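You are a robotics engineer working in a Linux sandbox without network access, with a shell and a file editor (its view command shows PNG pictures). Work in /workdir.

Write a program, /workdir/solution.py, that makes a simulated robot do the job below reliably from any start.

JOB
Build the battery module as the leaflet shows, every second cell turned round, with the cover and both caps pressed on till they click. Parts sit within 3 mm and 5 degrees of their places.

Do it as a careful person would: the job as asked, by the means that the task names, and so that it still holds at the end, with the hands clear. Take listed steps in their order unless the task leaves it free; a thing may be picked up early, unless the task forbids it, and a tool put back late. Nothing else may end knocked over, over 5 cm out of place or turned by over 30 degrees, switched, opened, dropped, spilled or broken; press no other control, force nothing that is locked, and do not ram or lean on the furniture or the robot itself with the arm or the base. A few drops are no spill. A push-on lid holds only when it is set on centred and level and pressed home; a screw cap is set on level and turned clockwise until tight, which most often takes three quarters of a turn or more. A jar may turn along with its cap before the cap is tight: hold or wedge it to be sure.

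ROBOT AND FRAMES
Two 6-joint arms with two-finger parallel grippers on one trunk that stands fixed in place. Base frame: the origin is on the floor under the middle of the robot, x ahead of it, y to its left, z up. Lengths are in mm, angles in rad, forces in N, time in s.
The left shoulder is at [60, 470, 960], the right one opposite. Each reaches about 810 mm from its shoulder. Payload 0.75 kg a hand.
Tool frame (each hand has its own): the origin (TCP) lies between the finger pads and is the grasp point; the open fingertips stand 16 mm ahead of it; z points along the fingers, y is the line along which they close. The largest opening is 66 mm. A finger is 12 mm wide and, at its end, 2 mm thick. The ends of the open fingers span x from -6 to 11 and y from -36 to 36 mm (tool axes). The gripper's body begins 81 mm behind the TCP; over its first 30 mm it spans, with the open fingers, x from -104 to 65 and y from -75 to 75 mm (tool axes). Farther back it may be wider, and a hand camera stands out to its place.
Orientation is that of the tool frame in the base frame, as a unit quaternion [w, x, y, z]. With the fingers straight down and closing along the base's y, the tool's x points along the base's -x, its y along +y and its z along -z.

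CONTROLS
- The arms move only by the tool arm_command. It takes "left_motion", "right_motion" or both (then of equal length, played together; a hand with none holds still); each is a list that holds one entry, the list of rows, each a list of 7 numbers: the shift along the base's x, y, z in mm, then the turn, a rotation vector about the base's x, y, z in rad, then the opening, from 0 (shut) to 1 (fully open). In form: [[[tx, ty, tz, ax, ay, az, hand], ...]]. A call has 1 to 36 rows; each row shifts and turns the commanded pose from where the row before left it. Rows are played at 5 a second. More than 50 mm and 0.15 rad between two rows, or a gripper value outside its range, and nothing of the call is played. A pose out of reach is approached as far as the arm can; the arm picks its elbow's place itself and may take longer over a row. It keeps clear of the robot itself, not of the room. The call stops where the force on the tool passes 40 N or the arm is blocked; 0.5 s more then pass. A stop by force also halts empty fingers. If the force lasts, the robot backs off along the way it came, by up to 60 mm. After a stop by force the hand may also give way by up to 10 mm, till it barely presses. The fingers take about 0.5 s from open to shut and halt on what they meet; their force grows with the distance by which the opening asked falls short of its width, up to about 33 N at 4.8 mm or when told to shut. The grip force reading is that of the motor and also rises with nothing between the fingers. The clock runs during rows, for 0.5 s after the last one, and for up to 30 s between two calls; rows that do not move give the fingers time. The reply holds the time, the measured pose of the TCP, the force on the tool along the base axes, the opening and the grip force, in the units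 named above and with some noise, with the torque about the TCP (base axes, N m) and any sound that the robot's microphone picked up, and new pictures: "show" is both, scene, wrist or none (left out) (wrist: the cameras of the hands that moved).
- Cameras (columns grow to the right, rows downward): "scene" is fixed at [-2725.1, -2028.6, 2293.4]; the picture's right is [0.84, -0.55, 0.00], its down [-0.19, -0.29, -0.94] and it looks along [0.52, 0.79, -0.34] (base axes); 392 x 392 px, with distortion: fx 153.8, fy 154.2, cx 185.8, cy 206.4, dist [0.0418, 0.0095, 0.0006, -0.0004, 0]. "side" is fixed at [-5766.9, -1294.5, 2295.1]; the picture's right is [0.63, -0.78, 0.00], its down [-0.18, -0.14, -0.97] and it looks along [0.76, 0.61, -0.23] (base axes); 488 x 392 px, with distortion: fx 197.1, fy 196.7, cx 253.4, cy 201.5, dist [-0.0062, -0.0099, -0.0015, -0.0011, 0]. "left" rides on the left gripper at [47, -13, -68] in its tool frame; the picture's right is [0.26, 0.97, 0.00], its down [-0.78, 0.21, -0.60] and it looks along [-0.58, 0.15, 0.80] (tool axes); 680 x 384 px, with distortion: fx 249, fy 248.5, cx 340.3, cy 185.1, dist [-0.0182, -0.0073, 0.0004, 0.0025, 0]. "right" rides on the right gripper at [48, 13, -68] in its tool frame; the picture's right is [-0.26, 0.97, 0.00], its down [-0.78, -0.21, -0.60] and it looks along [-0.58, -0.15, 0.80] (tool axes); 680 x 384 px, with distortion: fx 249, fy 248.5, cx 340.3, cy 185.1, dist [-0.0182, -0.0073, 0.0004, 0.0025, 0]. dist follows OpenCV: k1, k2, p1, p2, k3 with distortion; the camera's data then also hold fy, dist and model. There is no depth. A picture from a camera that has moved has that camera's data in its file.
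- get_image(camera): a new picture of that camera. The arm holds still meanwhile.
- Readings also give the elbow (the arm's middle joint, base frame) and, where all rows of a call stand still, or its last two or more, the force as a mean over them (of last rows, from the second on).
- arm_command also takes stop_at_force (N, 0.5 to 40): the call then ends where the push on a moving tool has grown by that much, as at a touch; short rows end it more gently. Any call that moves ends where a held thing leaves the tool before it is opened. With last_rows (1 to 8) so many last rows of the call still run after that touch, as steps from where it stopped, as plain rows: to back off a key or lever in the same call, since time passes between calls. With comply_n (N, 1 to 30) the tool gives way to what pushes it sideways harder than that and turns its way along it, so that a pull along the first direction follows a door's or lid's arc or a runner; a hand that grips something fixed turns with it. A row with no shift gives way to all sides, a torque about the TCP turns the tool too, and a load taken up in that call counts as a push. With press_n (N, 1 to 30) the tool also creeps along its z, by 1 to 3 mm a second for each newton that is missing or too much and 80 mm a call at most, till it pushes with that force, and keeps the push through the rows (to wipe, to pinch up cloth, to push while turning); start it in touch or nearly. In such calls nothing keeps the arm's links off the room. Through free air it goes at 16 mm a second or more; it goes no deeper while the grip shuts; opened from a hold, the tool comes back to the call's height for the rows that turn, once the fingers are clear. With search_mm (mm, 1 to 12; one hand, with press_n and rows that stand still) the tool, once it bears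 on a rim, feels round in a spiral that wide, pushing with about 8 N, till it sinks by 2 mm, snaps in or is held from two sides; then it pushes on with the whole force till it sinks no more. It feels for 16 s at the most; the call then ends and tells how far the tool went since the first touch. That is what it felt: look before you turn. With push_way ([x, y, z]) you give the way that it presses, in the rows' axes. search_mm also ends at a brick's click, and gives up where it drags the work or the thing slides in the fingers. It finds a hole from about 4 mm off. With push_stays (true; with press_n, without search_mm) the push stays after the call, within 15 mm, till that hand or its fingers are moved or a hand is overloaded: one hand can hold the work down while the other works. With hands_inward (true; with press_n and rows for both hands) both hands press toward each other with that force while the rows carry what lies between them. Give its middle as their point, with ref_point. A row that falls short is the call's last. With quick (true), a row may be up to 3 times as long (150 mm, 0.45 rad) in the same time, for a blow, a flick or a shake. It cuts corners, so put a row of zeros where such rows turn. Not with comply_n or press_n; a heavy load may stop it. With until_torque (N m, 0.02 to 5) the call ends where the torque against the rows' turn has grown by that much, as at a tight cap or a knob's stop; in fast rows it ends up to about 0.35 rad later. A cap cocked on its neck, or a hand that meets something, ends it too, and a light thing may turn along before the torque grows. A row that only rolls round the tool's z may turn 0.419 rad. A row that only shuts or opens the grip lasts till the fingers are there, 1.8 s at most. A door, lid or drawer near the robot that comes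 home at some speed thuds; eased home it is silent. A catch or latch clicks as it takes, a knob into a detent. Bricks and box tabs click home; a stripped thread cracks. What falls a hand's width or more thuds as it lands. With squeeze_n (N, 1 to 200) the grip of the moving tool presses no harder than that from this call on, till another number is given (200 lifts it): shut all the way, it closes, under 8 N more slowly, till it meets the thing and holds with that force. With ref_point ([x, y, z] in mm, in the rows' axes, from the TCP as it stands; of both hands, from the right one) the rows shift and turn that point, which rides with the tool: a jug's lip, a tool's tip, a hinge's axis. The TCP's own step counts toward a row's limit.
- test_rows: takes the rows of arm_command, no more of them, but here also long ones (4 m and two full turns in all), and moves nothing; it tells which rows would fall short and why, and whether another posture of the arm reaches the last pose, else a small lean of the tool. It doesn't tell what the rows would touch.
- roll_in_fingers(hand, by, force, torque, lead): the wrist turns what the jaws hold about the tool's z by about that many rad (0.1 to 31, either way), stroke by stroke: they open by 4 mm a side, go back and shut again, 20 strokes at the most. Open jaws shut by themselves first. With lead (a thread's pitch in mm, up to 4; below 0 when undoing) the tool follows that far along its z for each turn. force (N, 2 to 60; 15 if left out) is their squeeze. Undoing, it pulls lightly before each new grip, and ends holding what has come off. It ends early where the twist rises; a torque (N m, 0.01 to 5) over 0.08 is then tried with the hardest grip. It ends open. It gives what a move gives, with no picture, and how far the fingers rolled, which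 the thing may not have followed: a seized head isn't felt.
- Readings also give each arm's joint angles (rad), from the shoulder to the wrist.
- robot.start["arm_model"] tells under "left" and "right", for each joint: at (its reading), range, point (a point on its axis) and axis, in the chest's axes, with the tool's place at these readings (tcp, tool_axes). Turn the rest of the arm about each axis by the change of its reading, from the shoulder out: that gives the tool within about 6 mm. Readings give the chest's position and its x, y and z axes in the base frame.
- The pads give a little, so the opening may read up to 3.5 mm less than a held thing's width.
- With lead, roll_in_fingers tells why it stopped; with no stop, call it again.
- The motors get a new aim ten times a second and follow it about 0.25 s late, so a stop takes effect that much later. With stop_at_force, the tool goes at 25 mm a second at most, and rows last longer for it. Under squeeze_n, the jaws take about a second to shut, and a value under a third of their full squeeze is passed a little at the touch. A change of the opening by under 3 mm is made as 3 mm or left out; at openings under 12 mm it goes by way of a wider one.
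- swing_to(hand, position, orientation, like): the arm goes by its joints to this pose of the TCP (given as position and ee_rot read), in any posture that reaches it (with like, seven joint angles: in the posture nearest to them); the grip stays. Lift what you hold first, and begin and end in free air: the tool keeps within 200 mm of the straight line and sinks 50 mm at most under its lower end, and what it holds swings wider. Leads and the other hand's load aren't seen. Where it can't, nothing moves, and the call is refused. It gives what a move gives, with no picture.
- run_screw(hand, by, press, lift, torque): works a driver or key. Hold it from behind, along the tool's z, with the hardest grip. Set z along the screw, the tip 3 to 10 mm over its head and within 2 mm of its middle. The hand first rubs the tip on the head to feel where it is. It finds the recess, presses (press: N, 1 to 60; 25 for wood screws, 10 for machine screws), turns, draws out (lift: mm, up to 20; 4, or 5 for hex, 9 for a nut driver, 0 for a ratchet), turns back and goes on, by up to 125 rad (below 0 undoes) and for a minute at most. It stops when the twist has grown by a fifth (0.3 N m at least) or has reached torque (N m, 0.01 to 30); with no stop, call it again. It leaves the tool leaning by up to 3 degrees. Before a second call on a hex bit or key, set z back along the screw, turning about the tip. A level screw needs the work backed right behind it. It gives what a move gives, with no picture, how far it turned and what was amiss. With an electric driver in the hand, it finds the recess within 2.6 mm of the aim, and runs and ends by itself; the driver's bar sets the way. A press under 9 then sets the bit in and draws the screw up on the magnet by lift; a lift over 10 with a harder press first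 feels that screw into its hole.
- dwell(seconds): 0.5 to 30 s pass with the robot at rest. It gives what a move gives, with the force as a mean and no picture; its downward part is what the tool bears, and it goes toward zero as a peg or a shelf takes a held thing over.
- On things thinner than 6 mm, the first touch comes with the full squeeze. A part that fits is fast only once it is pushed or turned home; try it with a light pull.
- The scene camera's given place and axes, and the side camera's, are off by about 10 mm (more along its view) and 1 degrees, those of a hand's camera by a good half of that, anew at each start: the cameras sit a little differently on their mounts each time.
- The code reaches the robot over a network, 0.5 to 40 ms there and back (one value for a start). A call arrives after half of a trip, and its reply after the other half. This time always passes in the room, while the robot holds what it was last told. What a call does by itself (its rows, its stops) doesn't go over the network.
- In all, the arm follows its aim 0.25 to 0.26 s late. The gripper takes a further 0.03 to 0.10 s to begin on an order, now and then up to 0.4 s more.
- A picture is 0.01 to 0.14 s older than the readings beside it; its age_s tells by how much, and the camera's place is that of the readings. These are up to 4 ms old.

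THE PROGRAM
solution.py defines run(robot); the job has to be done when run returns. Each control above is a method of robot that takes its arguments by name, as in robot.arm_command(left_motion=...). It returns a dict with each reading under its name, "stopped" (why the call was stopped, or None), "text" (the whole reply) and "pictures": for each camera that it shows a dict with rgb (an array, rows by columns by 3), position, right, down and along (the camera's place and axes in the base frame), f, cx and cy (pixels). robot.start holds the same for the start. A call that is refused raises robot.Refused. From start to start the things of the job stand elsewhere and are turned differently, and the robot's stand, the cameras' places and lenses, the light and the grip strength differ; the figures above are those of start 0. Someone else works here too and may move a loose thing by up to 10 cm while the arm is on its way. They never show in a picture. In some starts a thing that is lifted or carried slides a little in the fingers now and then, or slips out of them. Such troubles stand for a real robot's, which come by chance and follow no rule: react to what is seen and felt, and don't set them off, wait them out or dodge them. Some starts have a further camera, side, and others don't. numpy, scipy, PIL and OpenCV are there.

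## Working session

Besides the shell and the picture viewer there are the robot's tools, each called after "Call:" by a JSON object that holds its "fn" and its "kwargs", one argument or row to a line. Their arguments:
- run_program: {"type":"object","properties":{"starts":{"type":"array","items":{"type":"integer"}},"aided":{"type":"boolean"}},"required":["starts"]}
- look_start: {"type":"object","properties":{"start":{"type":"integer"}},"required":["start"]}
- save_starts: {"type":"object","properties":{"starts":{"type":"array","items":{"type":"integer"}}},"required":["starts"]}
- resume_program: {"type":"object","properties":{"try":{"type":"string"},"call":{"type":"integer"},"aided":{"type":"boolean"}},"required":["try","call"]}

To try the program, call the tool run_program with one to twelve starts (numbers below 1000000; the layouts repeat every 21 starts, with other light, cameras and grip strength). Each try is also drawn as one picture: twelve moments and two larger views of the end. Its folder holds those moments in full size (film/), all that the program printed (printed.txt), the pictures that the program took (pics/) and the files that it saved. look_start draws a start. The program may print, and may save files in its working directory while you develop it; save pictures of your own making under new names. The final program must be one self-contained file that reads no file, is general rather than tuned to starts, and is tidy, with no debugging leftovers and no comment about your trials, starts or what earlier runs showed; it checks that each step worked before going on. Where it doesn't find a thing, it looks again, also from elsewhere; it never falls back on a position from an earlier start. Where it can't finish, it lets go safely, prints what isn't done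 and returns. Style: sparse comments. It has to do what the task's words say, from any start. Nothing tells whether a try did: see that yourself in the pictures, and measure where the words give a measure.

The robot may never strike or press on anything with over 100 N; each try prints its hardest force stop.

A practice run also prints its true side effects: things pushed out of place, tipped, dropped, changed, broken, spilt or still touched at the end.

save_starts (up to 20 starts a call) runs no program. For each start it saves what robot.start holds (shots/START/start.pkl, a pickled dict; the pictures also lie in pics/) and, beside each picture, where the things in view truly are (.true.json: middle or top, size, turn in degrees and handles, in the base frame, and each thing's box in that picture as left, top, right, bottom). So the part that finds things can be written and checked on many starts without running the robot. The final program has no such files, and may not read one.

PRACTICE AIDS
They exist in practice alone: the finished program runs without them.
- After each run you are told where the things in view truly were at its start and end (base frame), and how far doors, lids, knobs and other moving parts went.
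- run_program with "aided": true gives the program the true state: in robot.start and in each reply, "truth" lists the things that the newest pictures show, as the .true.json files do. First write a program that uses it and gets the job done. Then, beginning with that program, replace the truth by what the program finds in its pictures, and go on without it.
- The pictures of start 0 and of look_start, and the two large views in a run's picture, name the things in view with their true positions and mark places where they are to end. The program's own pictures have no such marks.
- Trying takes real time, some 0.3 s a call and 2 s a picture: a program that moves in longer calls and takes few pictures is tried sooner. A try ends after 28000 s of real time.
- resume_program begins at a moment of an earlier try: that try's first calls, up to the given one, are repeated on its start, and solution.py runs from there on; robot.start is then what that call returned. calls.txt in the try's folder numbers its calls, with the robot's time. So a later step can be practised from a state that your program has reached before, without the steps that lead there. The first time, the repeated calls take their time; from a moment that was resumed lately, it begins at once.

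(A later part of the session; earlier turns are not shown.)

```bash
cd /workdir; cat src/i_job.py
```

```text
# ---------------------------------------------------------------- the job

# Where the left hand surveys the table from: x, y, z, heading and tilt in degrees. The right hand mirrors it.
SURVEY = [(270, 560, 1040, 0, -15), (290, 330, 1040, -5, -20), (290, 110, 1030, -15, -10), (440, 90, 1000, -40, 0),
          (470, 250, 1010, 20, -10), (500, 480, 1020, -10, -10), (420, 330, 1020, -100, -20)]
PARKED = (310, 500, 1030, 0, 0)
SEATED = np.diag([0.8, 0.5, 0.8, 0.015, 0.03, 0.015]) ** 2
SLIPPED = np.diag([3, 0.5, 3, 0.02, 0.1, 0.02]) ** 2
SLIPS = [(0, 0), (0, 6), (0, 11)] + [(s * angle, 2) for angle in (0.25, 0.5, 0.75, 1.0) for s in (1, -1)]
IN_SEAT = (1, 1, 1.2, 0.02, 0.02, 0.02)
PECKS, ATTEMPTS = 8, 10
FORCES = (6, 12, 16, 20, 23, 26, 28, 30, 32)


class Held:
    """A part between the fingers, with its pose in the tool frame."""

    def __init__(self, kind, pose, width, firm):
        self.kind, self.shape, self.pose, self.width, self.firm = kind, SHAPES[kind], pose, width, bool(firm)
        self.weight = WEIGHT.get(kind, 0.0)


def posture(arm, x, y, z, heading, tilt):
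    s = np.sign(SHOULDER[arm.side][1])
    return arm.joints(frame((x, s * y, z), tool_down(np.radians(s * heading), np.radians(tilt))))


class Job:
    def __init__(self, robot):
        self.arms = [Arm(robot, side) for side in SHOULDER]
        self.world, self.steps = World(self.arms), leaflet_steps()
        self.misses, self.planner, self.active = [], None, self.arms[0]

    # ------------------------------------------------------------ moving and looking

    def travel(self, arm, q, look=False, without=()):
        for other in self.arms:
            if other is not arm and norm(other.tool()[:3, 3] - other.pose(posture(other, *PARKED))[:3, 3]) > 60:
                self.park(other)
        self.active = arm
        self.move(arm, q, look, without)

    def move(self, arm, q, look=False, without=()):
        legs = route(self.world, arm, arm.q, q, arm.held, arm.width, without)
        if legs is None:
            raise Trouble("no clear way")
        self.glide(arm, legs, 28 if arm.held else 42, learn=0.3, look=look)

    def glide(self, arm, legs, speed, **options):
        if not arm.glide(legs, speed, **options):
            raise Trouble(arm.reply["stopped"] or "out of reach")
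        if arm.held and not arm.holds():
            raise Trouble(f"the {arm.held.kind} slipped out")

    def park(self, arm):
        self.move(arm, posture(arm, *PARKED))

    def shift(self, arm, T, speed=12, **options):
        self.glide(arm, [straight(arm, arm.tool(), T, arm.weight())], speed, **options)

    def see(self, arm):
        view = arm.view()
        self.world.observe(arm, view)
        view.bare = self.world.map(arm, view)
        snap(view, self.world.scene(arm, view), "see")  # DBG
        return view

    def survey(self):
        views = []
        for arm in self.arms:
            arm.swing(posture(arm, *PARKED))
        for arm in self.arms:
            for spot in SURVEY:
                if arm.glide([np.linspace(arm.q, posture(arm, *spot), 20)], learn=0.3, look=True):
                    views.append((arm, arm.view()))
            arm.glide([np.linspace(arm.q, posture(arm, *PARKED), 20)], learn=0.3)
        self.world.take_stock(views)

    def look_at(self, point, distances, earlier=(), without=()):
        """Takes a picture of the point, from a side other than the earlier places of the camera."""
        options = [(cost + sum(4 * max(1 - norm(eye - e) / 130, 0) for e in earlier) + 0.7 * (arm is not self.active), arm, q)
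                   for arm in self.arms for cost, q, eye in viewpoints(self.world, arm, point, distances, without)]
        for _, arm, q in sorted(options, key=lambda o: o[0])[:8]:
            if route(self.world, arm, arm.q, q, None, arm.width) is not None:
                self.travel(arm, q)
                arm.grip(OPEN, 3, look=True)
                return self.see(arm)

    def hunt(self, kind):
        """Looks for a lacking part: round its last place, where the mat has been hidden, and then all over."""
        world, eyes = self.world, []
        odds = 1 + 8.0 * (world.mat < 1)
        if kind in world.lost:
            odds += 60 * np.exp(-(norm(world.grid - world.lost[kind]) / 110) ** 2)
        spots = frame(np.dstack([world.grid, np.full(odds.shape, TABLE + 5)]).reshape(-1, 3))
        odds *= world.table & (clearance(spots, np.zeros((1, 4)), solids(world), False).reshape(odds.shape) > 5)
        for _ in range(14):
            spot = world.grid.reshape(-1, 2)[cv2.blur(odds, (31, 31)).argmax()]
            view = self.look_at(np.r_[spot, TABLE + 10], (230, 320, 420), eyes)
            dbg("hunt", kind, spot, view is not None)  # DBG
            odds *= 1 - 0.6 * np.exp(-(norm(world.grid - spot) / 120) ** 2)
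            if view:
                eyes.append(view.pose[:3, 3])
                odds[view.bare] *= 0.1
            if kind not in world.lacking():
                return
        raise Stuck(f"no {kind} found")

    # ------------------------------------------------------------ picking

    def shunned(self, arm, thing):
        G = grasps(thing.kind)
        costs = np.zeros(len(G.cost))
        for a, T in self.misses:
            costs += 2.5 * (a is arm) * (np.abs((thing.pose @ G.pose - T) * (100, 100, 100, 1)).max((1, 2)) < 25)
        return costs

    def hover(self, arm, T):
        """A posture drawn back from this tool pose, so that the camera shows what the fingers were at."""
        for back, up in ((45, 12), (35, 22), (60, 30), (20, 25), (0, 30)):
            q = arm.joints(within_reach(arm, shifted(T @ frame((0, 0, -back)), up * UP)))
            if room(arm, q[None], hand_balls(OPEN), solids(self.world))[0] > 4 and route(self.world, arm, arm.q, q, None, arm.width):
                return q

    def fetch(self, step):
        things = [thing for thing in self.world.all(step.kind) if thing.loose]
        things = [thing for thing in things if norm((thing.pose - step.place(self.world))[:2, 3]) < 60] or things
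        if not things:
            return self.hunt(step.kind)
        self.planner = Planner(self.world, step)
        for plan in self.planner.picks(things, self.shunned)[:12]:
            arm, G = plan.arm, grasps(step.kind)
            pose, width = G.pose[plan.grasp], G.width[plan.grasp]
            T = plan.thing.pose @ planar(0, 0, 0, plan.tweak.skew) @ pose
            held, q = Held(step.kind, inv(pose), width, G.cost[plan.grasp] < SHAKY), arm.joints(T)
            if arm.overload(q, held.weight) > RESERVE and not retreat(self.world, arm, q, held, [plan.thing], RESERVE):
                continue
            hover = self.hover(arm, T)
            if hover is not None:
                dbg("pick", step.name, arm.side, plan.thing.pose[:3, 3], "cost %.1f" % plan.cost, plan.tweak, plan.final, "tilt %.0f" % np.degrees(np.arccos(-pose[2, 2])), width, "over %.1f q2 %.2f" % (arm.overload(q, held.weight), q[2]))  # DBG
                return self.pick(plan, held, hover)
        for thing in things:
            self.look_at(apply(thing.pose, thing.shape.middle), (170, 250), without=[thing])
        raise Trouble(f"no way to pick the {step.kind}")

    def pick(self, plan, held, hover):
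        arm, thing = plan.arm, plan.thing
        before, opening = thing.pose, min(held.width + 2 * plan.tweak.spare, OPEN)
        self.travel(arm, hover)
        arm.grip(OPEN, 3, look=True)
        view = self.see(arm)
        pose = thing.pose @ planar(0, 0, 0, plan.tweak.skew)
        T = pose @ inv(held.pose)
        if thing not in self.world.things or norm((thing.pose - before)[:3, 3]) > 12:
            return dbg("moved")  # DBG
            return
        self.misses.append((arm, T))
        if thing not in view.measured:
            self.look_at(apply(thing.pose, thing.shape.middle), (170, 250), [view.pose[:3, 3]], [thing])
            raise Trouble(f"the {thing.kind} does not show clearly")
        if room(arm, arm.joints(T[None]), hand_balls(opening), solids(self.world, [thing]))[0] < 0:
            raise Trouble(f"something is in the way of the {thing.kind}")
        pad = frame(apply(T, PAD), pose[:3, :3])
        arm.grip(opening, 2)
        over = arm.joints(shifted(T, 18 * UP))
        leg = straight(arm, arm.tool(), arm.pose(over))
        if room(arm, leg, hand_balls(arm.width), solids(self.world)).min() > 3:
            self.glide(arm, [leg], 14, learn=0.3)
        else:
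            self.move(arm, over)
        arm.settle(shifted(pad, 18 * UP), inv(T) @ pad, (2.5, 2.5, 3, 0.03, 0.03, 0.03), 3)
        self.shift(arm, T, 8)
        arm.settle(pad, inv(T) @ pad, (1.5, 1.5, 1.2, 0.03, 0.03, 0.03), 5)
        dbg("at pick", arm.error(pad, inv(T) @ pad))  # DBG
        arm.grip(0, 6)
        dbg("width", arm.width, arm.error(pad, inv(T) @ pad))  # DBG
        if not max(held.width - 4.5, 0.6) < arm.width < held.width + 9:
            arm.grip(max(opening, arm.width + 8))
            raise Trouble(f"missed the {thing.kind}")
        held.pose = inv(arm.tool()) @ pose
        held.pose[1, 3] -= apply(held.pose @ inv(pose), pad[:3, 3])[1]
        self.world.remove(thing)
        arm.held, held.origin = held, thing.pose
        if arm.overload(arm.q, held.weight) > 0.3 or not held.firm:
            self.draw_in(arm)
        if held.firm:
            self.shift(arm, shifted(arm.tool(), 40 * UP), 10, look=True)
            self.check_grip(arm, 1)
        self.misses.pop()

    def draw_in(self, arm):
        legs = retreat(self.world, arm, arm.q, arm.held)
        if legs is None:
            raise Trouble(f"no room to draw the {arm.held.kind} in")
        dbg("draw in", [len(l) for l in legs], "aside %.2f" % (legs[1][-1] - legs[1][0])[0], arm.q[1:3], legs[3][-1, 1:3])  # DBG
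        if legs[1][0, 0] != legs[1][-1, 0] or len(legs[2]) > 3:
            self.glide(arm, legs[:3], 14)
        self.glide(arm, legs[3:], 10, dragging=True)
        dbg("drawn", log(inv(arm.pose(legs[3][-1]) @ arm.held.pose) @ arm.tool() @ arm.held.pose), arm.force)  # DBG

    def check_grip(self, arm, firm=0.25):
        """Measures how the part sits in the fingers. Only a clearly better fit counts as a slip."""
        view, held = arm.view(), arm.held
        view.pose = arm.pose(view.q) @ arm.mount
        others, A = self.world.scene(arm, view)[:-1], adjoint(inv(frame(-PAD) @ held.pose))
        expected = inv(arm.mount) @ held.pose
        best = view.fit(held.shape, expected, A @ SEATED @ A.T * firm ** 2, others, (10, 5, 3) if firm > 0.5 else (3,))
        bar = (1.2 * best.match + 0.05 if held.kind in SMALL else best.match + 0.07) if best else 0
        sinking = -arm.tool()[2, :3]
        for angle, slide in SLIPS:
            if bar < (0.92 if abs(angle) < 0.6 else 0.6) + 0.05 * (held.kind == "separator"):
                start = inv(arm.mount) @ frame(PAD + slide * sinking, turn(1, angle)) @ frame(-PAD) @ held.pose
                fit = view.fit(held.shape, start, A @ SLIPPED @ A.T, others, (24, 12, 6, 3, 3))
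                if fit and fit.match > bar:
                    dbg("slip?", best and best.match, fit.match)  # DBG
                    best, bar = fit, fit.match + 0.02
        dbg("grip", best and (best.match, best.hits, log(inv(expected) @ best.pose)), arm.width)  # DBG
        snap(view, [(held.shape, best.pose if best else expected)] + others, "grip")  # DBG
        if best is None or best.match < 0.4:
            raise Trouble(f"the {held.kind} does not show in the fingers")
        held.pose = arm.mount @ best.pose

    # ------------------------------------------------------------ placing

    def unload(self, arm, step):
        held = arm.held
        if not held.firm:
            return self.stand(arm, ROUGHLY)
        for plan in itertools.islice(self.planner.places(arm), 8):
            height, error = step.gates[0].height + 20 if plan.final else 15, arm.error(plan.goal, held.pose)
            if plan.final and norm(error[:2]) < 10 and error[2] < height - 10 and norm(error[3:]) < 0.2:
                arm.play([], look=True)
                return self.insert(arm, step, plan)
            above = postures(arm, shifted(plan.goal, height * UP)[None] @ inv(held.pose))[0]
            if route(self.world, arm, arm.q, above, held, arm.width) is not None:
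                dbg("place", step.name, plan.goal[:3, 3], "cost %.1f" % plan.cost, plan.lift, plan.final, "over %.1f q2 %.2f" % (arm.overload(above, held.weight), above[2]))  # DBG
                self.travel(arm, above, look=True)
                checkpoint(self, "above")  # DBG
                return self.insert(arm, step, plan) if plan.final else self.set_down(arm, plan.goal)
            if arm.overload(arm.q, held.weight) > RESERVE:
                break
        if arm.overload(arm.q, held.weight):
            return self.draw_in(arm)
        raise Trouble(f"no way to place the {held.kind}")

    def set_down(self, arm, place):
        held = arm.held
        self.check_grip(arm)
        self.shift(arm, shifted(place, 5 * UP) @ inv(held.pose), 8, learn=0.3)
        arm.settle(shifted(place, 5 * UP), held.pose, (6, 6, 3, 0.02, 0.02, 0.08), 4)
        self.stand(arm, NEARBY)

    def stand(self, arm, spread):
        """Lowers the part that is held just over the table onto it, and lets go."""
        held = arm.held
        self.shift(arm, shifted(arm.tool(), (TABLE - 2 - (arm.tool() @ held.pose)[2, 3]) * UP), 4)
        T = arm.tool() @ held.pose
        dbg("set down", log(T))  # DBG
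        self.release(arm, 8)
        self.world.add(Thing(held.kind, planar(*T[:2, 3], TABLE, np.arctan2(T[1, 0], T[0, 0])), spread))
        self.shift(arm, shifted(arm.tool(), 35 * UP))

    def release(self, arm, spare):
        arm.grip(arm.held.width + 2 * spare, 4)
        arm.held = None

    def loosen(self):
        """Allows for the module having given a little."""
        self.world.renew(self.world.all("case")[0])
        for step in self.steps:
            step.thing = step.thing and self.world.renew(step.thing)

    def expect(self, step, pose):
        self.world.remove(step.thing)
        step.thing = None
        self.loosen()
        step.thing = self.world.add(Thing(step.kind, pose, IN_SEAT, loose=False))

    def pass_gate(self, arm, goal, gate):
        """Pecks at the likeliest spot that is left till the part sinks in, and tells where that was."""
        held, spots = arm.held, np.stack(np.mgrid[-4:4.1:0.5, -4:4.1:0.5], -1).reshape(-1, 2)
        height, play, size = gate.height, np.array([gate.x, gate.y]), held.shape.high - held.shape.low
        chance = 1 / (1 + norm(spots) ** 2 / 4) ** 2
        fits = np.exp(-(((spots[:, None] - spots) / play) ** 2).sum(2) / 1.5)
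        middle = shifted(goal, height * UP) @ frame((0, gate.shift, 0), turn(0, gate.lean))
        for peck in range(PECKS):
            lean = 0.015 + 0.006 * peck * (arm.overload(arm.q, held.weight) > 0)
            tolerance = np.r_[0.55 * play, 1.5, lean, lean, 0.8 * play.min() / size[:2].max() if held.shape.turns else 0.3]
            spot = frame(np.r_[spots[(fits @ chance).argmax()], 0])
            arc = arm.jacobian(arm.q, middle[:3, 3])[:3, 1]
            self.shift(arm, shifted(middle @ spot, 4 * arc / arc[2]) @ inv(held.pose), 8)
            ok = arm.settle(shifted(middle @ spot, 3 * arc / arc[2]), held.pose, tolerance, 6)
            before = arm.error(middle, held.pose)
            arm.dip(before[2] + 7)
            after = arm.error(middle, held.pose)
            dbg("gate", height, spot[:2, 3], ok, before, after)  # DBG
            if after[2] < -gate.drop:
                return goal @ spot
            chance *= 1 - 0.85 * fits[norm(spots - before[:2] + before[2] * arc[:2] @ middle[:2, :2] / arc[2]).argmin()]
            self.shift(arm, shifted(arm.tool(), (4 - after[2]) * UP), 4, look=True)
            self.check_grip(arm)
        raise Trouble(f"the {held.kind} does not go in")

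    def insert(self, arm, step, plan):
        held, own = arm.held, inv(step.seat(self.world)) @ plan.goal
        self.check_grip(arm)
        self.see(arm)
        goal = step.seat(self.world) @ own
        for gate in step.gates:
            if plan.lift < gate.height < arm.error(goal, held.pose)[2] + gate.drop:
                goal = self.pass_gate(arm, goal, gate)
        if step.kind in CLICKING:
            goal = shifted(goal, max(arm.error(goal, held.pose)[2], 0) * UP)
        elif arm.error(goal, held.pose)[2] > plan.lift + 1:
            self.shift(arm, shifted(goal, plan.lift * UP) @ inv(held.pose), 6)
        dbg("end", arm.error(goal, held.pose), arm.force)  # DBG
        self.release(arm, 3)
        self.expect(step, goal @ frame(R=inv(own)[:3, :3] @ turn(2, np.arctan2(own[1, 0], own[0, 0]))))
        T = arm.tool()
        self.shift(arm, shifted(T, 25 * UP))
        hover = self.hover(arm, T)
        if hover is not None:
            self.move(arm, hover)
            arm.grip(OPEN, 3, look=True)
            self.see(arm)
        dbg("placed", step.thing.seen, step.offset(self.world), true(step))  # DBG

    # ------------------------------------------------------------ pressing and checking

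    def press(self, step, forces):
        """Presses straight down on a part's top, harder and harder till it clicks; tells how proud it stands then."""
        seat = step.seat(self.world)
        goal = frame(np.r_[(seat if step.kind in SMALL else step.thing.pose)[:2, 3], seat[2, 3] + TOPS[step.kind]])
        proud = max(step.offset(self.world)[2], 0)
        for arm, T, tip in pokes(self.world, goal[:3, 3], [step.thing], self.active)[:8]:
            above = arm.joints(shifted(T, (proud + 20) * UP))
            if route(self.world, arm, arm.q, above, None, arm.width) is not None:
                break
        else:
            raise Trouble(f"no way to press the {step.kind}")
        self.travel(arm, above)
        arm.grip(0, 3)
        held = inv(T) @ goal
        self.shift(arm, shifted(T, (proud + 7) * UP), 8)
        arm.settle(shifted(goal, (proud + 6) * UP), held, (1.2, 1.2, 2.5, 0.04, 0.04, 0.1), 6)
        for _ in range(3):
            height = arm.error(goal, held)[2]
            arm.dip(min(height + 4, 14))
            if height < 10:
                break
        q, snaps, touch = arm.q, arm.snaps, arm.error(goal, held)
        dbg("touch", arm.side, np.degrees(np.arccos(-T[2, 2])), touch)  # DBG
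        for force in forces:
            pressed = arm.lean(q, tip, force)
            now = arm.error(goal, held)
            dbg("lean", force, now[:3], arm.force, arm.felt(tip)[0])  # DBG
            home = arm.snaps > snaps if step.kind in CLICKING else now[2] < 1.5
            if home or not pressed or norm((now - touch)[:2]) > 6:
                break
        step.clicked |= arm.snaps > snaps
        arm.lean(q, tip, 0)
        self.expect(step, shifted(seat, (not home) * max(now[2], 0) * UP))
        self.shift(arm, shifted(arm.tool(), 25 * UP))
        return home

    def inspect(self, step):
        """Looks at a part in the module, from several sides if need be, and tells whether it is in its place."""
        eyes = []
        while True:
            distance, angle, _ = step.offset(self.world)
            if step.thing.seen and step.thing.favour >= 0 and distance < 2.7 and angle < 0.07:
                return True
            if len(eyes) == 2:
                return False
            view = self.look_at(apply(step.thing.pose, TOPS[step.kind] * UP), (120, 160), eyes, [step.thing])
            eyes.append(view.pose[:3, 3] if view else np.zeros(3))
            dbg("inspect", step.thing.seen, step.offset(self.world), true(step))  # DBG

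    def finish(self, step):
        if step.kind in CLICKING + ("link",) and not step.pressed:
            step.pressed = any(self.press(step, FORCES) for _ in range(3))
            if not step.pressed:
                raise Stuck(f"the {step.kind} does not go home")
        step.done = self.inspect(step)
        if not step.done:
            raise Stuck(f"the {step.kind} is not in its place")

    def recover(self):
        """Takes a part that has left the fingers to be right under them, till a picture tells otherwise."""
        for arm in self.arms:
            held = arm.held
            if held and not arm.holds():
                T, arm.held = arm.tool() @ held.pose, None
                below = planar(*T[:2, 3], TABLE, np.arctan2(T[1, 0], T[0, 0]))
                self.world.add(Thing(held.kind, held.origin if norm((T - held.origin)[:2, 3]) < 15 else below, ROUGHLY))
                dbg("DROPPED", held.kind, T[:3, 3], held.origin[:3, 3])  # DBG

    def achieve(self, step):
        for _ in range(ATTEMPTS):
            checkpoint(self, step.name)  # DBG
            carrier = next((arm for arm in self.arms if arm.held), None)
            try:
                if carrier:
                    self.unload(carrier, step)
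                elif not self.world.all("case"):
                    self.hunt("case")
                elif step.thing is None:
                    self.fetch(step)
                else:
                    self.finish(step)
                    return
            except Trouble as trouble:
                dbg("TROUBLE", str(trouble)[:100])  # DBG
                self.recover()
        raise Stuck(step.name)
```

```bash
cd /workdir; cat src/a_geometry.py src/b_shapes.py
```

```text
"""Builds the battery module: four cells, three separators, three links, the cover and two caps.

Parts are found with the hand cameras and measured by fitting their drawn edges to the pictures.
The same sightings calibrate the arms. Every part is carried with a grasp that suits both its pick
and its place, by way of the table where no single grasp does. Lengths are in mm, angles in rad.
"""
import itertools
from collections import namedtuple
from contextlib import suppress
from functools import lru_cache

import cv2
import numpy as np
from scipy.spatial import ConvexHull
from scipy.spatial.transform import Rotation

TABLE = 740.0
UP = np.array([0.0, 0.0, 1.0])


class Trouble(Exception):
    """Something did not work and may be tried again."""


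class Stuck(Exception):
    """The job cannot go on."""


# ---------------------------------------------------------------- frames

def turn(axis, angle):
    c, s = np.cos(angle), np.sin(angle)
    i, j = (axis + 1) % 3, (axis + 2) % 3
    R = np.zeros(np.shape(angle) + (3, 3))
    R[..., axis, axis] = 1
    R[..., i, i] = R[..., j, j] = c
    R[..., i, j], R[..., j, i] = -s, s
    return R


def frame(p=(0, 0, 0), R=np.eye(3)):
    p = np.asarray(p, float)
    T = np.zeros(np.broadcast_shapes(p.shape[:-1], R.shape[:-2]) + (4, 4))
    T[..., :3, :3], T[..., :3, 3], T[..., 3, 3] = R, p, 1
    return T


def planar(x, y, z, yaw=0.0):
    return frame((x, y, z), turn(2, yaw))


HALF_TURN = planar(0, 0, 0, np.pi)


def inv(T):
    R = np.swapaxes(T[..., :3, :3], -1, -2)
    return frame(-(R @ T[..., :3, 3:])[..., 0], R)


def apply(T, P):
    P = np.asarray(P, float)
    if P.ndim == 1:
        return T[..., :3, :3] @ P + T[..., :3, 3]
    return P @ np.swapaxes(T[..., :3, :3], -1, -2) + T[..., None, :3, 3]


def shifted(T, d):
    return frame(T[..., :3, 3] + d, T[..., :3, :3])


def exp(d):
    return frame(d[:3], cv2.Rodrigues(np.array(d[3:], float))[0])


def log(T):
    return np.r_[T[:3, 3], rotvec(T[:3, :3])]


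def rotvec(R):
    v = np.array([R[2, 1] - R[1, 2], R[0, 2] - R[2, 0], R[1, 0] - R[0, 1]]) / 2
    s, c = np.linalg.norm(v), (np.trace(R) - 1) / 2
    if c < -0.9:
        return Rotation.from_matrix(R).as_rotvec()
    return v if s < 1e-9 else v * np.arctan2(s, c) / s


def adjoint(T):
    R, (x, y, z) = T[:3, :3], T[:3, 3]
    A = np.zeros((6, 6))
    A[:3, :3] = A[3:, 3:] = R
    A[:3, 3:] = np.array([[0, -z, y], [z, 0, -x], [-y, x, 0]]) @ R
    return A


def wrap(angle):
    return (angle + np.pi) % (2 * np.pi) - np.pi


def norm(v):
    return np.linalg.norm(v, axis=-1)


def tool_down(heading, tilt=0.0):
    """Fingers down, leaning by tilt toward the heading, with the camera behind them."""
    return turn(2, heading) @ turn(1, np.pi - tilt)


# ---------------------------------------------------------------- kinematics

SHOULDER = {"left": np.array([60.0, 470.0, 960.0]), "right": np.array([60.0, -470.0, 960.0])}
SIGN = {"left": np.array([-1, 1, 1, -1, 1, -1]), "right": np.ones(6)}
UPPER_ARM, FOREARM, HAND, BEND = np.hypot(59.55, 300), 300.0, 199.74, np.arctan2(59.55, 300)
LOW = np.array([-1.9, -1.7, 0.40, -2.95, 0.22, -2.95])
HIGH = np.array([1.9, 1.215, 3.0, 2.95, 2.1, 2.95])


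def chain(q):
    """Tool pose about the shoulder, with each joint's axis and a point on it."""
    q = np.moveaxis(np.asarray(q, float), -1, 0)
    waist = turn(2, q[0])
    fore = waist @ turn(1, q[1] + q[2])
    rolled = fore @ turn(2, q[3])
    R = rolled @ turn(1, q[4]) @ turn(2, q[5])
    elbow = (waist @ turn(1, q[1] + BEND))[..., 2] * UPPER_ARM
    wrist = elbow + fore[..., 2] * FOREARM
    axes = [waist[..., 2], waist[..., 1], waist[..., 1], fore[..., 2], rolled[..., 1], R[..., 2]]
    points = [0 * elbow, 0 * elbow, elbow, wrist, wrist, wrist]
    return frame(wrist + R[..., 2] * HAND, R), np.stack(axes, -2), np.stack(points, -2)


def inverse(T):
    """Joint angles for a tool pose about the shoulder; the elbow is straight where it is too far."""
    w = T[..., :3, 3] - HAND * T[..., :3, 2]
    d = norm(w)
    upper = np.arccos(np.clip((UPPER_ARM ** 2 + d * d - FOREARM ** 2) / (2 * UPPER_ARM * d), -1, 1))
    lower = np.arccos(np.clip((FOREARM ** 2 + d * d - UPPER_ARM ** 2) / (2 * FOREARM * d), -1, 1))
    pitch, waist = np.arccos(w[..., 2] / d), np.arctan2(w[..., 1], w[..., 0])
    M = np.swapaxes(turn(2, waist) @ turn(1, pitch + lower), -1, -2) @ T[..., :3, :3]
    return np.stack([waist, pitch - upper - BEND, upper + lower + BEND, np.arctan2(M[..., 1, 2], M[..., 0, 2]),
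                     np.arccos(np.clip(M[..., 2, 2], -1, 1)), np.arctan2(M[..., 2, 1], -M[..., 2, 0])], -1)


def with_shoulder(q, shoulder):
    """The posture that keeps the hand's height and bearing with the shoulder at another angle."""
    height = UPPER_ARM * (np.cos(q[1] + BEND) - np.cos(shoulder + BEND)) + FOREARM * np.cos(q[1] + q[2])
    elbow = max(np.arccos(height / FOREARM) - shoulder, LOW[2])
    wrist, R = chain([q[0], shoulder, elbow, 0, 0, 0])[2][3], chain(q)[0][:3, :3]
    return inverse(frame(wrist + HAND * R[:, 2], R))


def shoulder_torque(q, weight):
    """The torques, in N m, at which the shoulder sinks and at which it rises, with a weight in the hand."""
    _, shoulder, elbow, roll, pitch, _ = np.moveaxis(q, -1, 0)
    fore = shoulder + elbow
    to_elbow = UPPER_ARM * np.sin(shoulder + BEND)
    to_wrist = to_elbow + FOREARM * np.sin(fore)
    to_tool = to_wrist + HAND * (np.sin(fore) * np.cos(pitch) + np.cos(fore) * np.sin(pitch) * np.cos(roll))
    own, load = (8.5 * to_elbow + 9.0 * to_wrist + 5.0 * to_tool) * 1e-3, weight * to_tool * 1e-3
    return 0.48 * own + 0.85 * load - 2.9, 1.15 * own + 1.4 * load + 2.9


def slack(q):
    return np.minimum(q - LOW, HIGH - q).min(-1)
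# ---------------------------------------------------------------- shapes of the parts

PAINT = dict(mat=(70, 145, 108), blue=(38, 105, 205), red=(215, 55, 50), black=(38, 38, 40), white=(225, 225, 225),
             vent=(105, 105, 108), steel=(140, 140, 138), case=(160, 160, 160), floor=(190, 190, 195),
             wood=(185, 105, 45), yellow=(230, 215, 95), orange=(245, 140, 55), copper=(170, 95, 48),
             cover=(95, 98, 110), handle=(75, 78, 88), pit=(35, 60, 45), ring=(55, 55, 60), hole=(12, 12, 12))
PAINTS = list(PAINT)
PITCH, POST = 33.0, 30.0


def hull(points, paint):
    points = np.asarray(points, float)
    solid, faces, seen = ConvexHull(points), [], []
    for plane in solid.equations:
        if all(np.abs(plane - other).max() > 1e-4 for other in seen):
            seen.append(plane)
            V = points[solid.vertices]
            V = V[np.abs(V @ plane[:3] + plane[3]) < 1e-4]
            D = V - V.mean(0)
            faces.append((V[np.argsort(np.arctan2(D @ np.cross(plane[:3], D[0]), D @ D[0]))], paint))
    return faces


def corners(x0, x1, y0, y1, z0, z1):
    return np.array(list(itertools.product((x0, x1), (y0, y1), (z0, z1))), float)


def box(x0, x1, y0, y1, z0, z1, paint):
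    return hull(corners(x0, x1, y0, y1, z0, z1), paint)


def stack(levels, paint):
    return hull([(a * x, b * y, z) for x, y, z in levels for a in (1, -1) for b in (1, -1)], paint)


def circle(x, y, z, r, n):
    a = np.arange(n) * 2 * np.pi / n
    return np.c_[x + r * np.cos(a), y + r * np.sin(a), np.full(n, z)]


def lathe(x, levels, paint, n):
    return hull(np.vstack([circle(x, 0, z, r, n) for r, z in levels]), paint)


def patch(x0, x1, y0, y1, z, paint):
    return [(np.array([(x0, y0, z), (x1, y0, z), (x1, y1, z), (x0, y1, z)], float), paint)]


def sticker(x0, y0, x1, y1, z0, z1, paint):
    return [(np.array([(x0, y0, z0), (x0, y0, z1), (x1, y1, z1), (x1, y1, z0)], float), paint)]


class Shape:
    """Flat faces to draw, and boxes to keep clear of. The origin is the middle of the foot."""

    def __init__(self, faces, boxes, turns):
        self.vertices = np.vstack([V for V, _ in faces])
        self.cuts = np.cumsum([0] + [len(V) for V, _ in faces])
        normals = np.array([np.cross(V, np.roll(V, -1, 0)).sum(0) for V, _ in faces])
        self.normals = normals / norm(normals)[:, None]
        self.paints = np.array([PAINTS.index(paint) for _, paint in faces])
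        self.boxes = np.array(boxes, float).reshape(-1, 3, 2)
        self.turns = turns  # how many yaws look alike; 0: all
        self.low, self.high = self.vertices.min(0), self.vertices.max(0)
        self.middle = (self.low + self.high) / 2


def case_shape():
    faces = patch(-48, 48, -66, 66, 4.2, "floor") + box(-59.2, 59.2, -99.3, 99.3, -8, 0, "case")
    boxes = [(-59, 59, -100, 100, -8, 0), (-59, 59, -82, 82, 0, 10), (-46, 46, -64, 64, 0, 23)]
    for s in (1, -1):
        end = [(72, 0), (72, 98.4), (70.4, 100), (66, 100), (63.8, 97.8), (63.8, 0)]
        faces += hull([(x, s * y, z) for x in (-49.5, 49.5) for y, z in end], "case")
        side = [(49.5, 0), (49.5, 61.2), (49.2, 61.2), (47.2, 59.2), (47.2, 0)]
        faces += hull([(s * x, y, z) for y in (-64, 64) for x, z in side], "case")
        faces += box(s * 49.5, s * 59, -81.7, 81.7, 0, 10, "wood") + box(-59, 59, s * 72, s * 81.7, 0, 10, "wood")
        boxes += [(-49.5, 49.5, s * 68 - 4, s * 68 + 4, 0, 100), (s * 48 - 1.5, s * 48 + 1.5, -64, 64, 0, 61)]
    for y in (-PITCH, 0, PITCH):
        faces += box(-47.2, 47.2, y - 1.5, y + 1.5, 0, 23.2, "black")
    for k in range(4):
        y = (1.5 - k) * PITCH
        faces += sticker(-49.7, y - 12, -49.7, y + 12, 33.9, 56.1, "red" if k % 2 else "black")
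        faces += sticker(-49.8, y - 6.5, -49.8, y + 6.5, 43.5, 46.5, "white")
        faces += sticker(-49.8, y - 1.5, -49.8, y + 1.5, 38.5, 51.5, "white") * (k % 2)
    return Shape(faces, boxes, 1)


def cell_shape():
    faces = stack([(45, 14, 0), (45, 14, 92.5), (43.5, 12.5, 94)], "blue") + box(-43.6, 43.6, -12.6, 12.6, 94, 95, "white")
    faces += patch(-8, 8, -4.5, 4.5, 95.2, "vent")
    boxes = [(-45, 45, -14, 14, 0, 96)]
    for s, paint in ((1, "red"), (-1, "black")):
        faces += box(s * 17, s * 43.1, -12.2, 12.2, 95, 96.1, paint) + lathe(s * POST, [(6.6, 96), (6.6, 98.7)], paint, 16)
        faces += [(circle(s * POST, 0, 98.8, 6.6, 16), "steel")]
        faces += lathe(s * POST, [(3.2, 98.8), (3.2, 109.5), (1.6, 110.8)], "steel", 8)
        faces += sticker(s * 30.4, s * 14.1, -s * 30.4, s * 14.1, 46.3, 77.1, "white")
        boxes.append((s * POST - 3, s * POST + 3, -3, 3, 96, 111))
    return Shape(faces, boxes, 1)


def separator_shape():
    faces = box(-44.5, 44.5, -1.5, 1.5, 0, 74.3, "yellow")
    faces += stack([(12, 1.5, 74.3), (12, 1.5, 90.5), (9.3, 1.5, 93.2)], "yellow")
    return Shape(faces, [(-44.5, 44.5, -1.5, 1.5, 0, 74.3), (-12, 12, -1.5, 1.5, 74, 93)], 2)


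def stand_shape():
    faces = box(-35, 35, -85, 85, 0, 5.8, "wood")
    for y, s in itertools.product((-60, 0, 60), (1, -1)):
        faces += box(-34.7, 34.7, y + s * 2, y + s * 9.2, 5.8, 30, "wood")
    return Shape(faces, [(-35, 35, -85, 85, 0, 30)], 2)


def link_shape():
    faces = stack([(8.1, 9, 3), (8.1, 9, 14.5), (6.6, 7.5, 16)], "orange")
    for s in (1, -1):
        faces += box(0, s * 26, -9, 9, 0, 3, "copper") + [(circle(s * PITCH / 2, 0, 3.05, 4.2, 12), "pit")]
    return Shape(faces, [(-26, 26, -9, 9, 0, 3), (-8, 8, -9, 9, 3, 16)], 2)


def cover_shape():
    faces = box(-53.5, 53.5, -76, 76, 0, 33, "cover") + patch(21.7, 44.2, -50.3, 50.3, 33.2, "white")
    faces += stack([(4, 28, 33), (7, 25, 33), (4, 28, 48), (7, 25, 48), (4, 25, 51)], "handle")
    for s, ring in ((1, "ring"), (-1, "red")):
        for radius, z, paint in ((16.5, 33.2, ring), (8.3, 33.22, "cover"), (7.1, 33.24, "hole")):
            faces.append((circle(-POST, s * 1.5 * PITCH, z, radius, 24), paint))
    return Shape(faces, [(-53.5, 53.5, -76, 76, 0, 33), (-7, 7, -28, 28, 33, 51)], 1)


def cap_shape(paint):
    faces = lathe(0, [(11.95, 5.8), (11.95, 19.9), (10, 22)], paint, 20) + lathe(0, [(5.8, 0), (6.6, 0.6), (6.6, 5.8)], paint, 16)
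    return Shape(faces, [(-10.5, 10.5, -10.5, 10.5, 0, 22)], 0)


def joined(shape, others):
    faces = [(apply(T, s.vertices[a:b]), PAINTS[paint]) for s, T in [(shape, frame())] + others
             for a, b, paint in zip(s.cuts, s.cuts[1:], s.paints)]
    return Shape(faces, shape.boxes, shape.turns)


SHAPES = {"case": case_shape(), "cell": cell_shape(), "separator": separator_shape(), "stand": stand_shape(),
          "link": link_shape(), "cover": cover_shape(), "black cap": cap_shape("black"), "red cap": cap_shape("red")}
RACK = [planar(0, y, 6) for y in (-60, 0, 60)]
SHAPES["rack"] = joined(SHAPES["stand"], [(SHAPES["separator"], T) for T in RACK])

# Edges of a finger in the tool frame, with y counted from its pad.
FINGER = np.array([[(8.87, 2.27, 16), (20.12, 26.28, -40)], [(-0.78, -0.08, 16), (8.87, -0.08, 16)],
                   [(-29.29, 7.83, -62), (-0.78, -0.12, 16)]])
KNUCKLE = np.array([(x, y, z) for y in (5, 28) for x, z in ((20, -38), (27, -44), (30, -52), (29, -62))]
                   + [(-29, 8, -62), (-29, 20, -62)], float)
```

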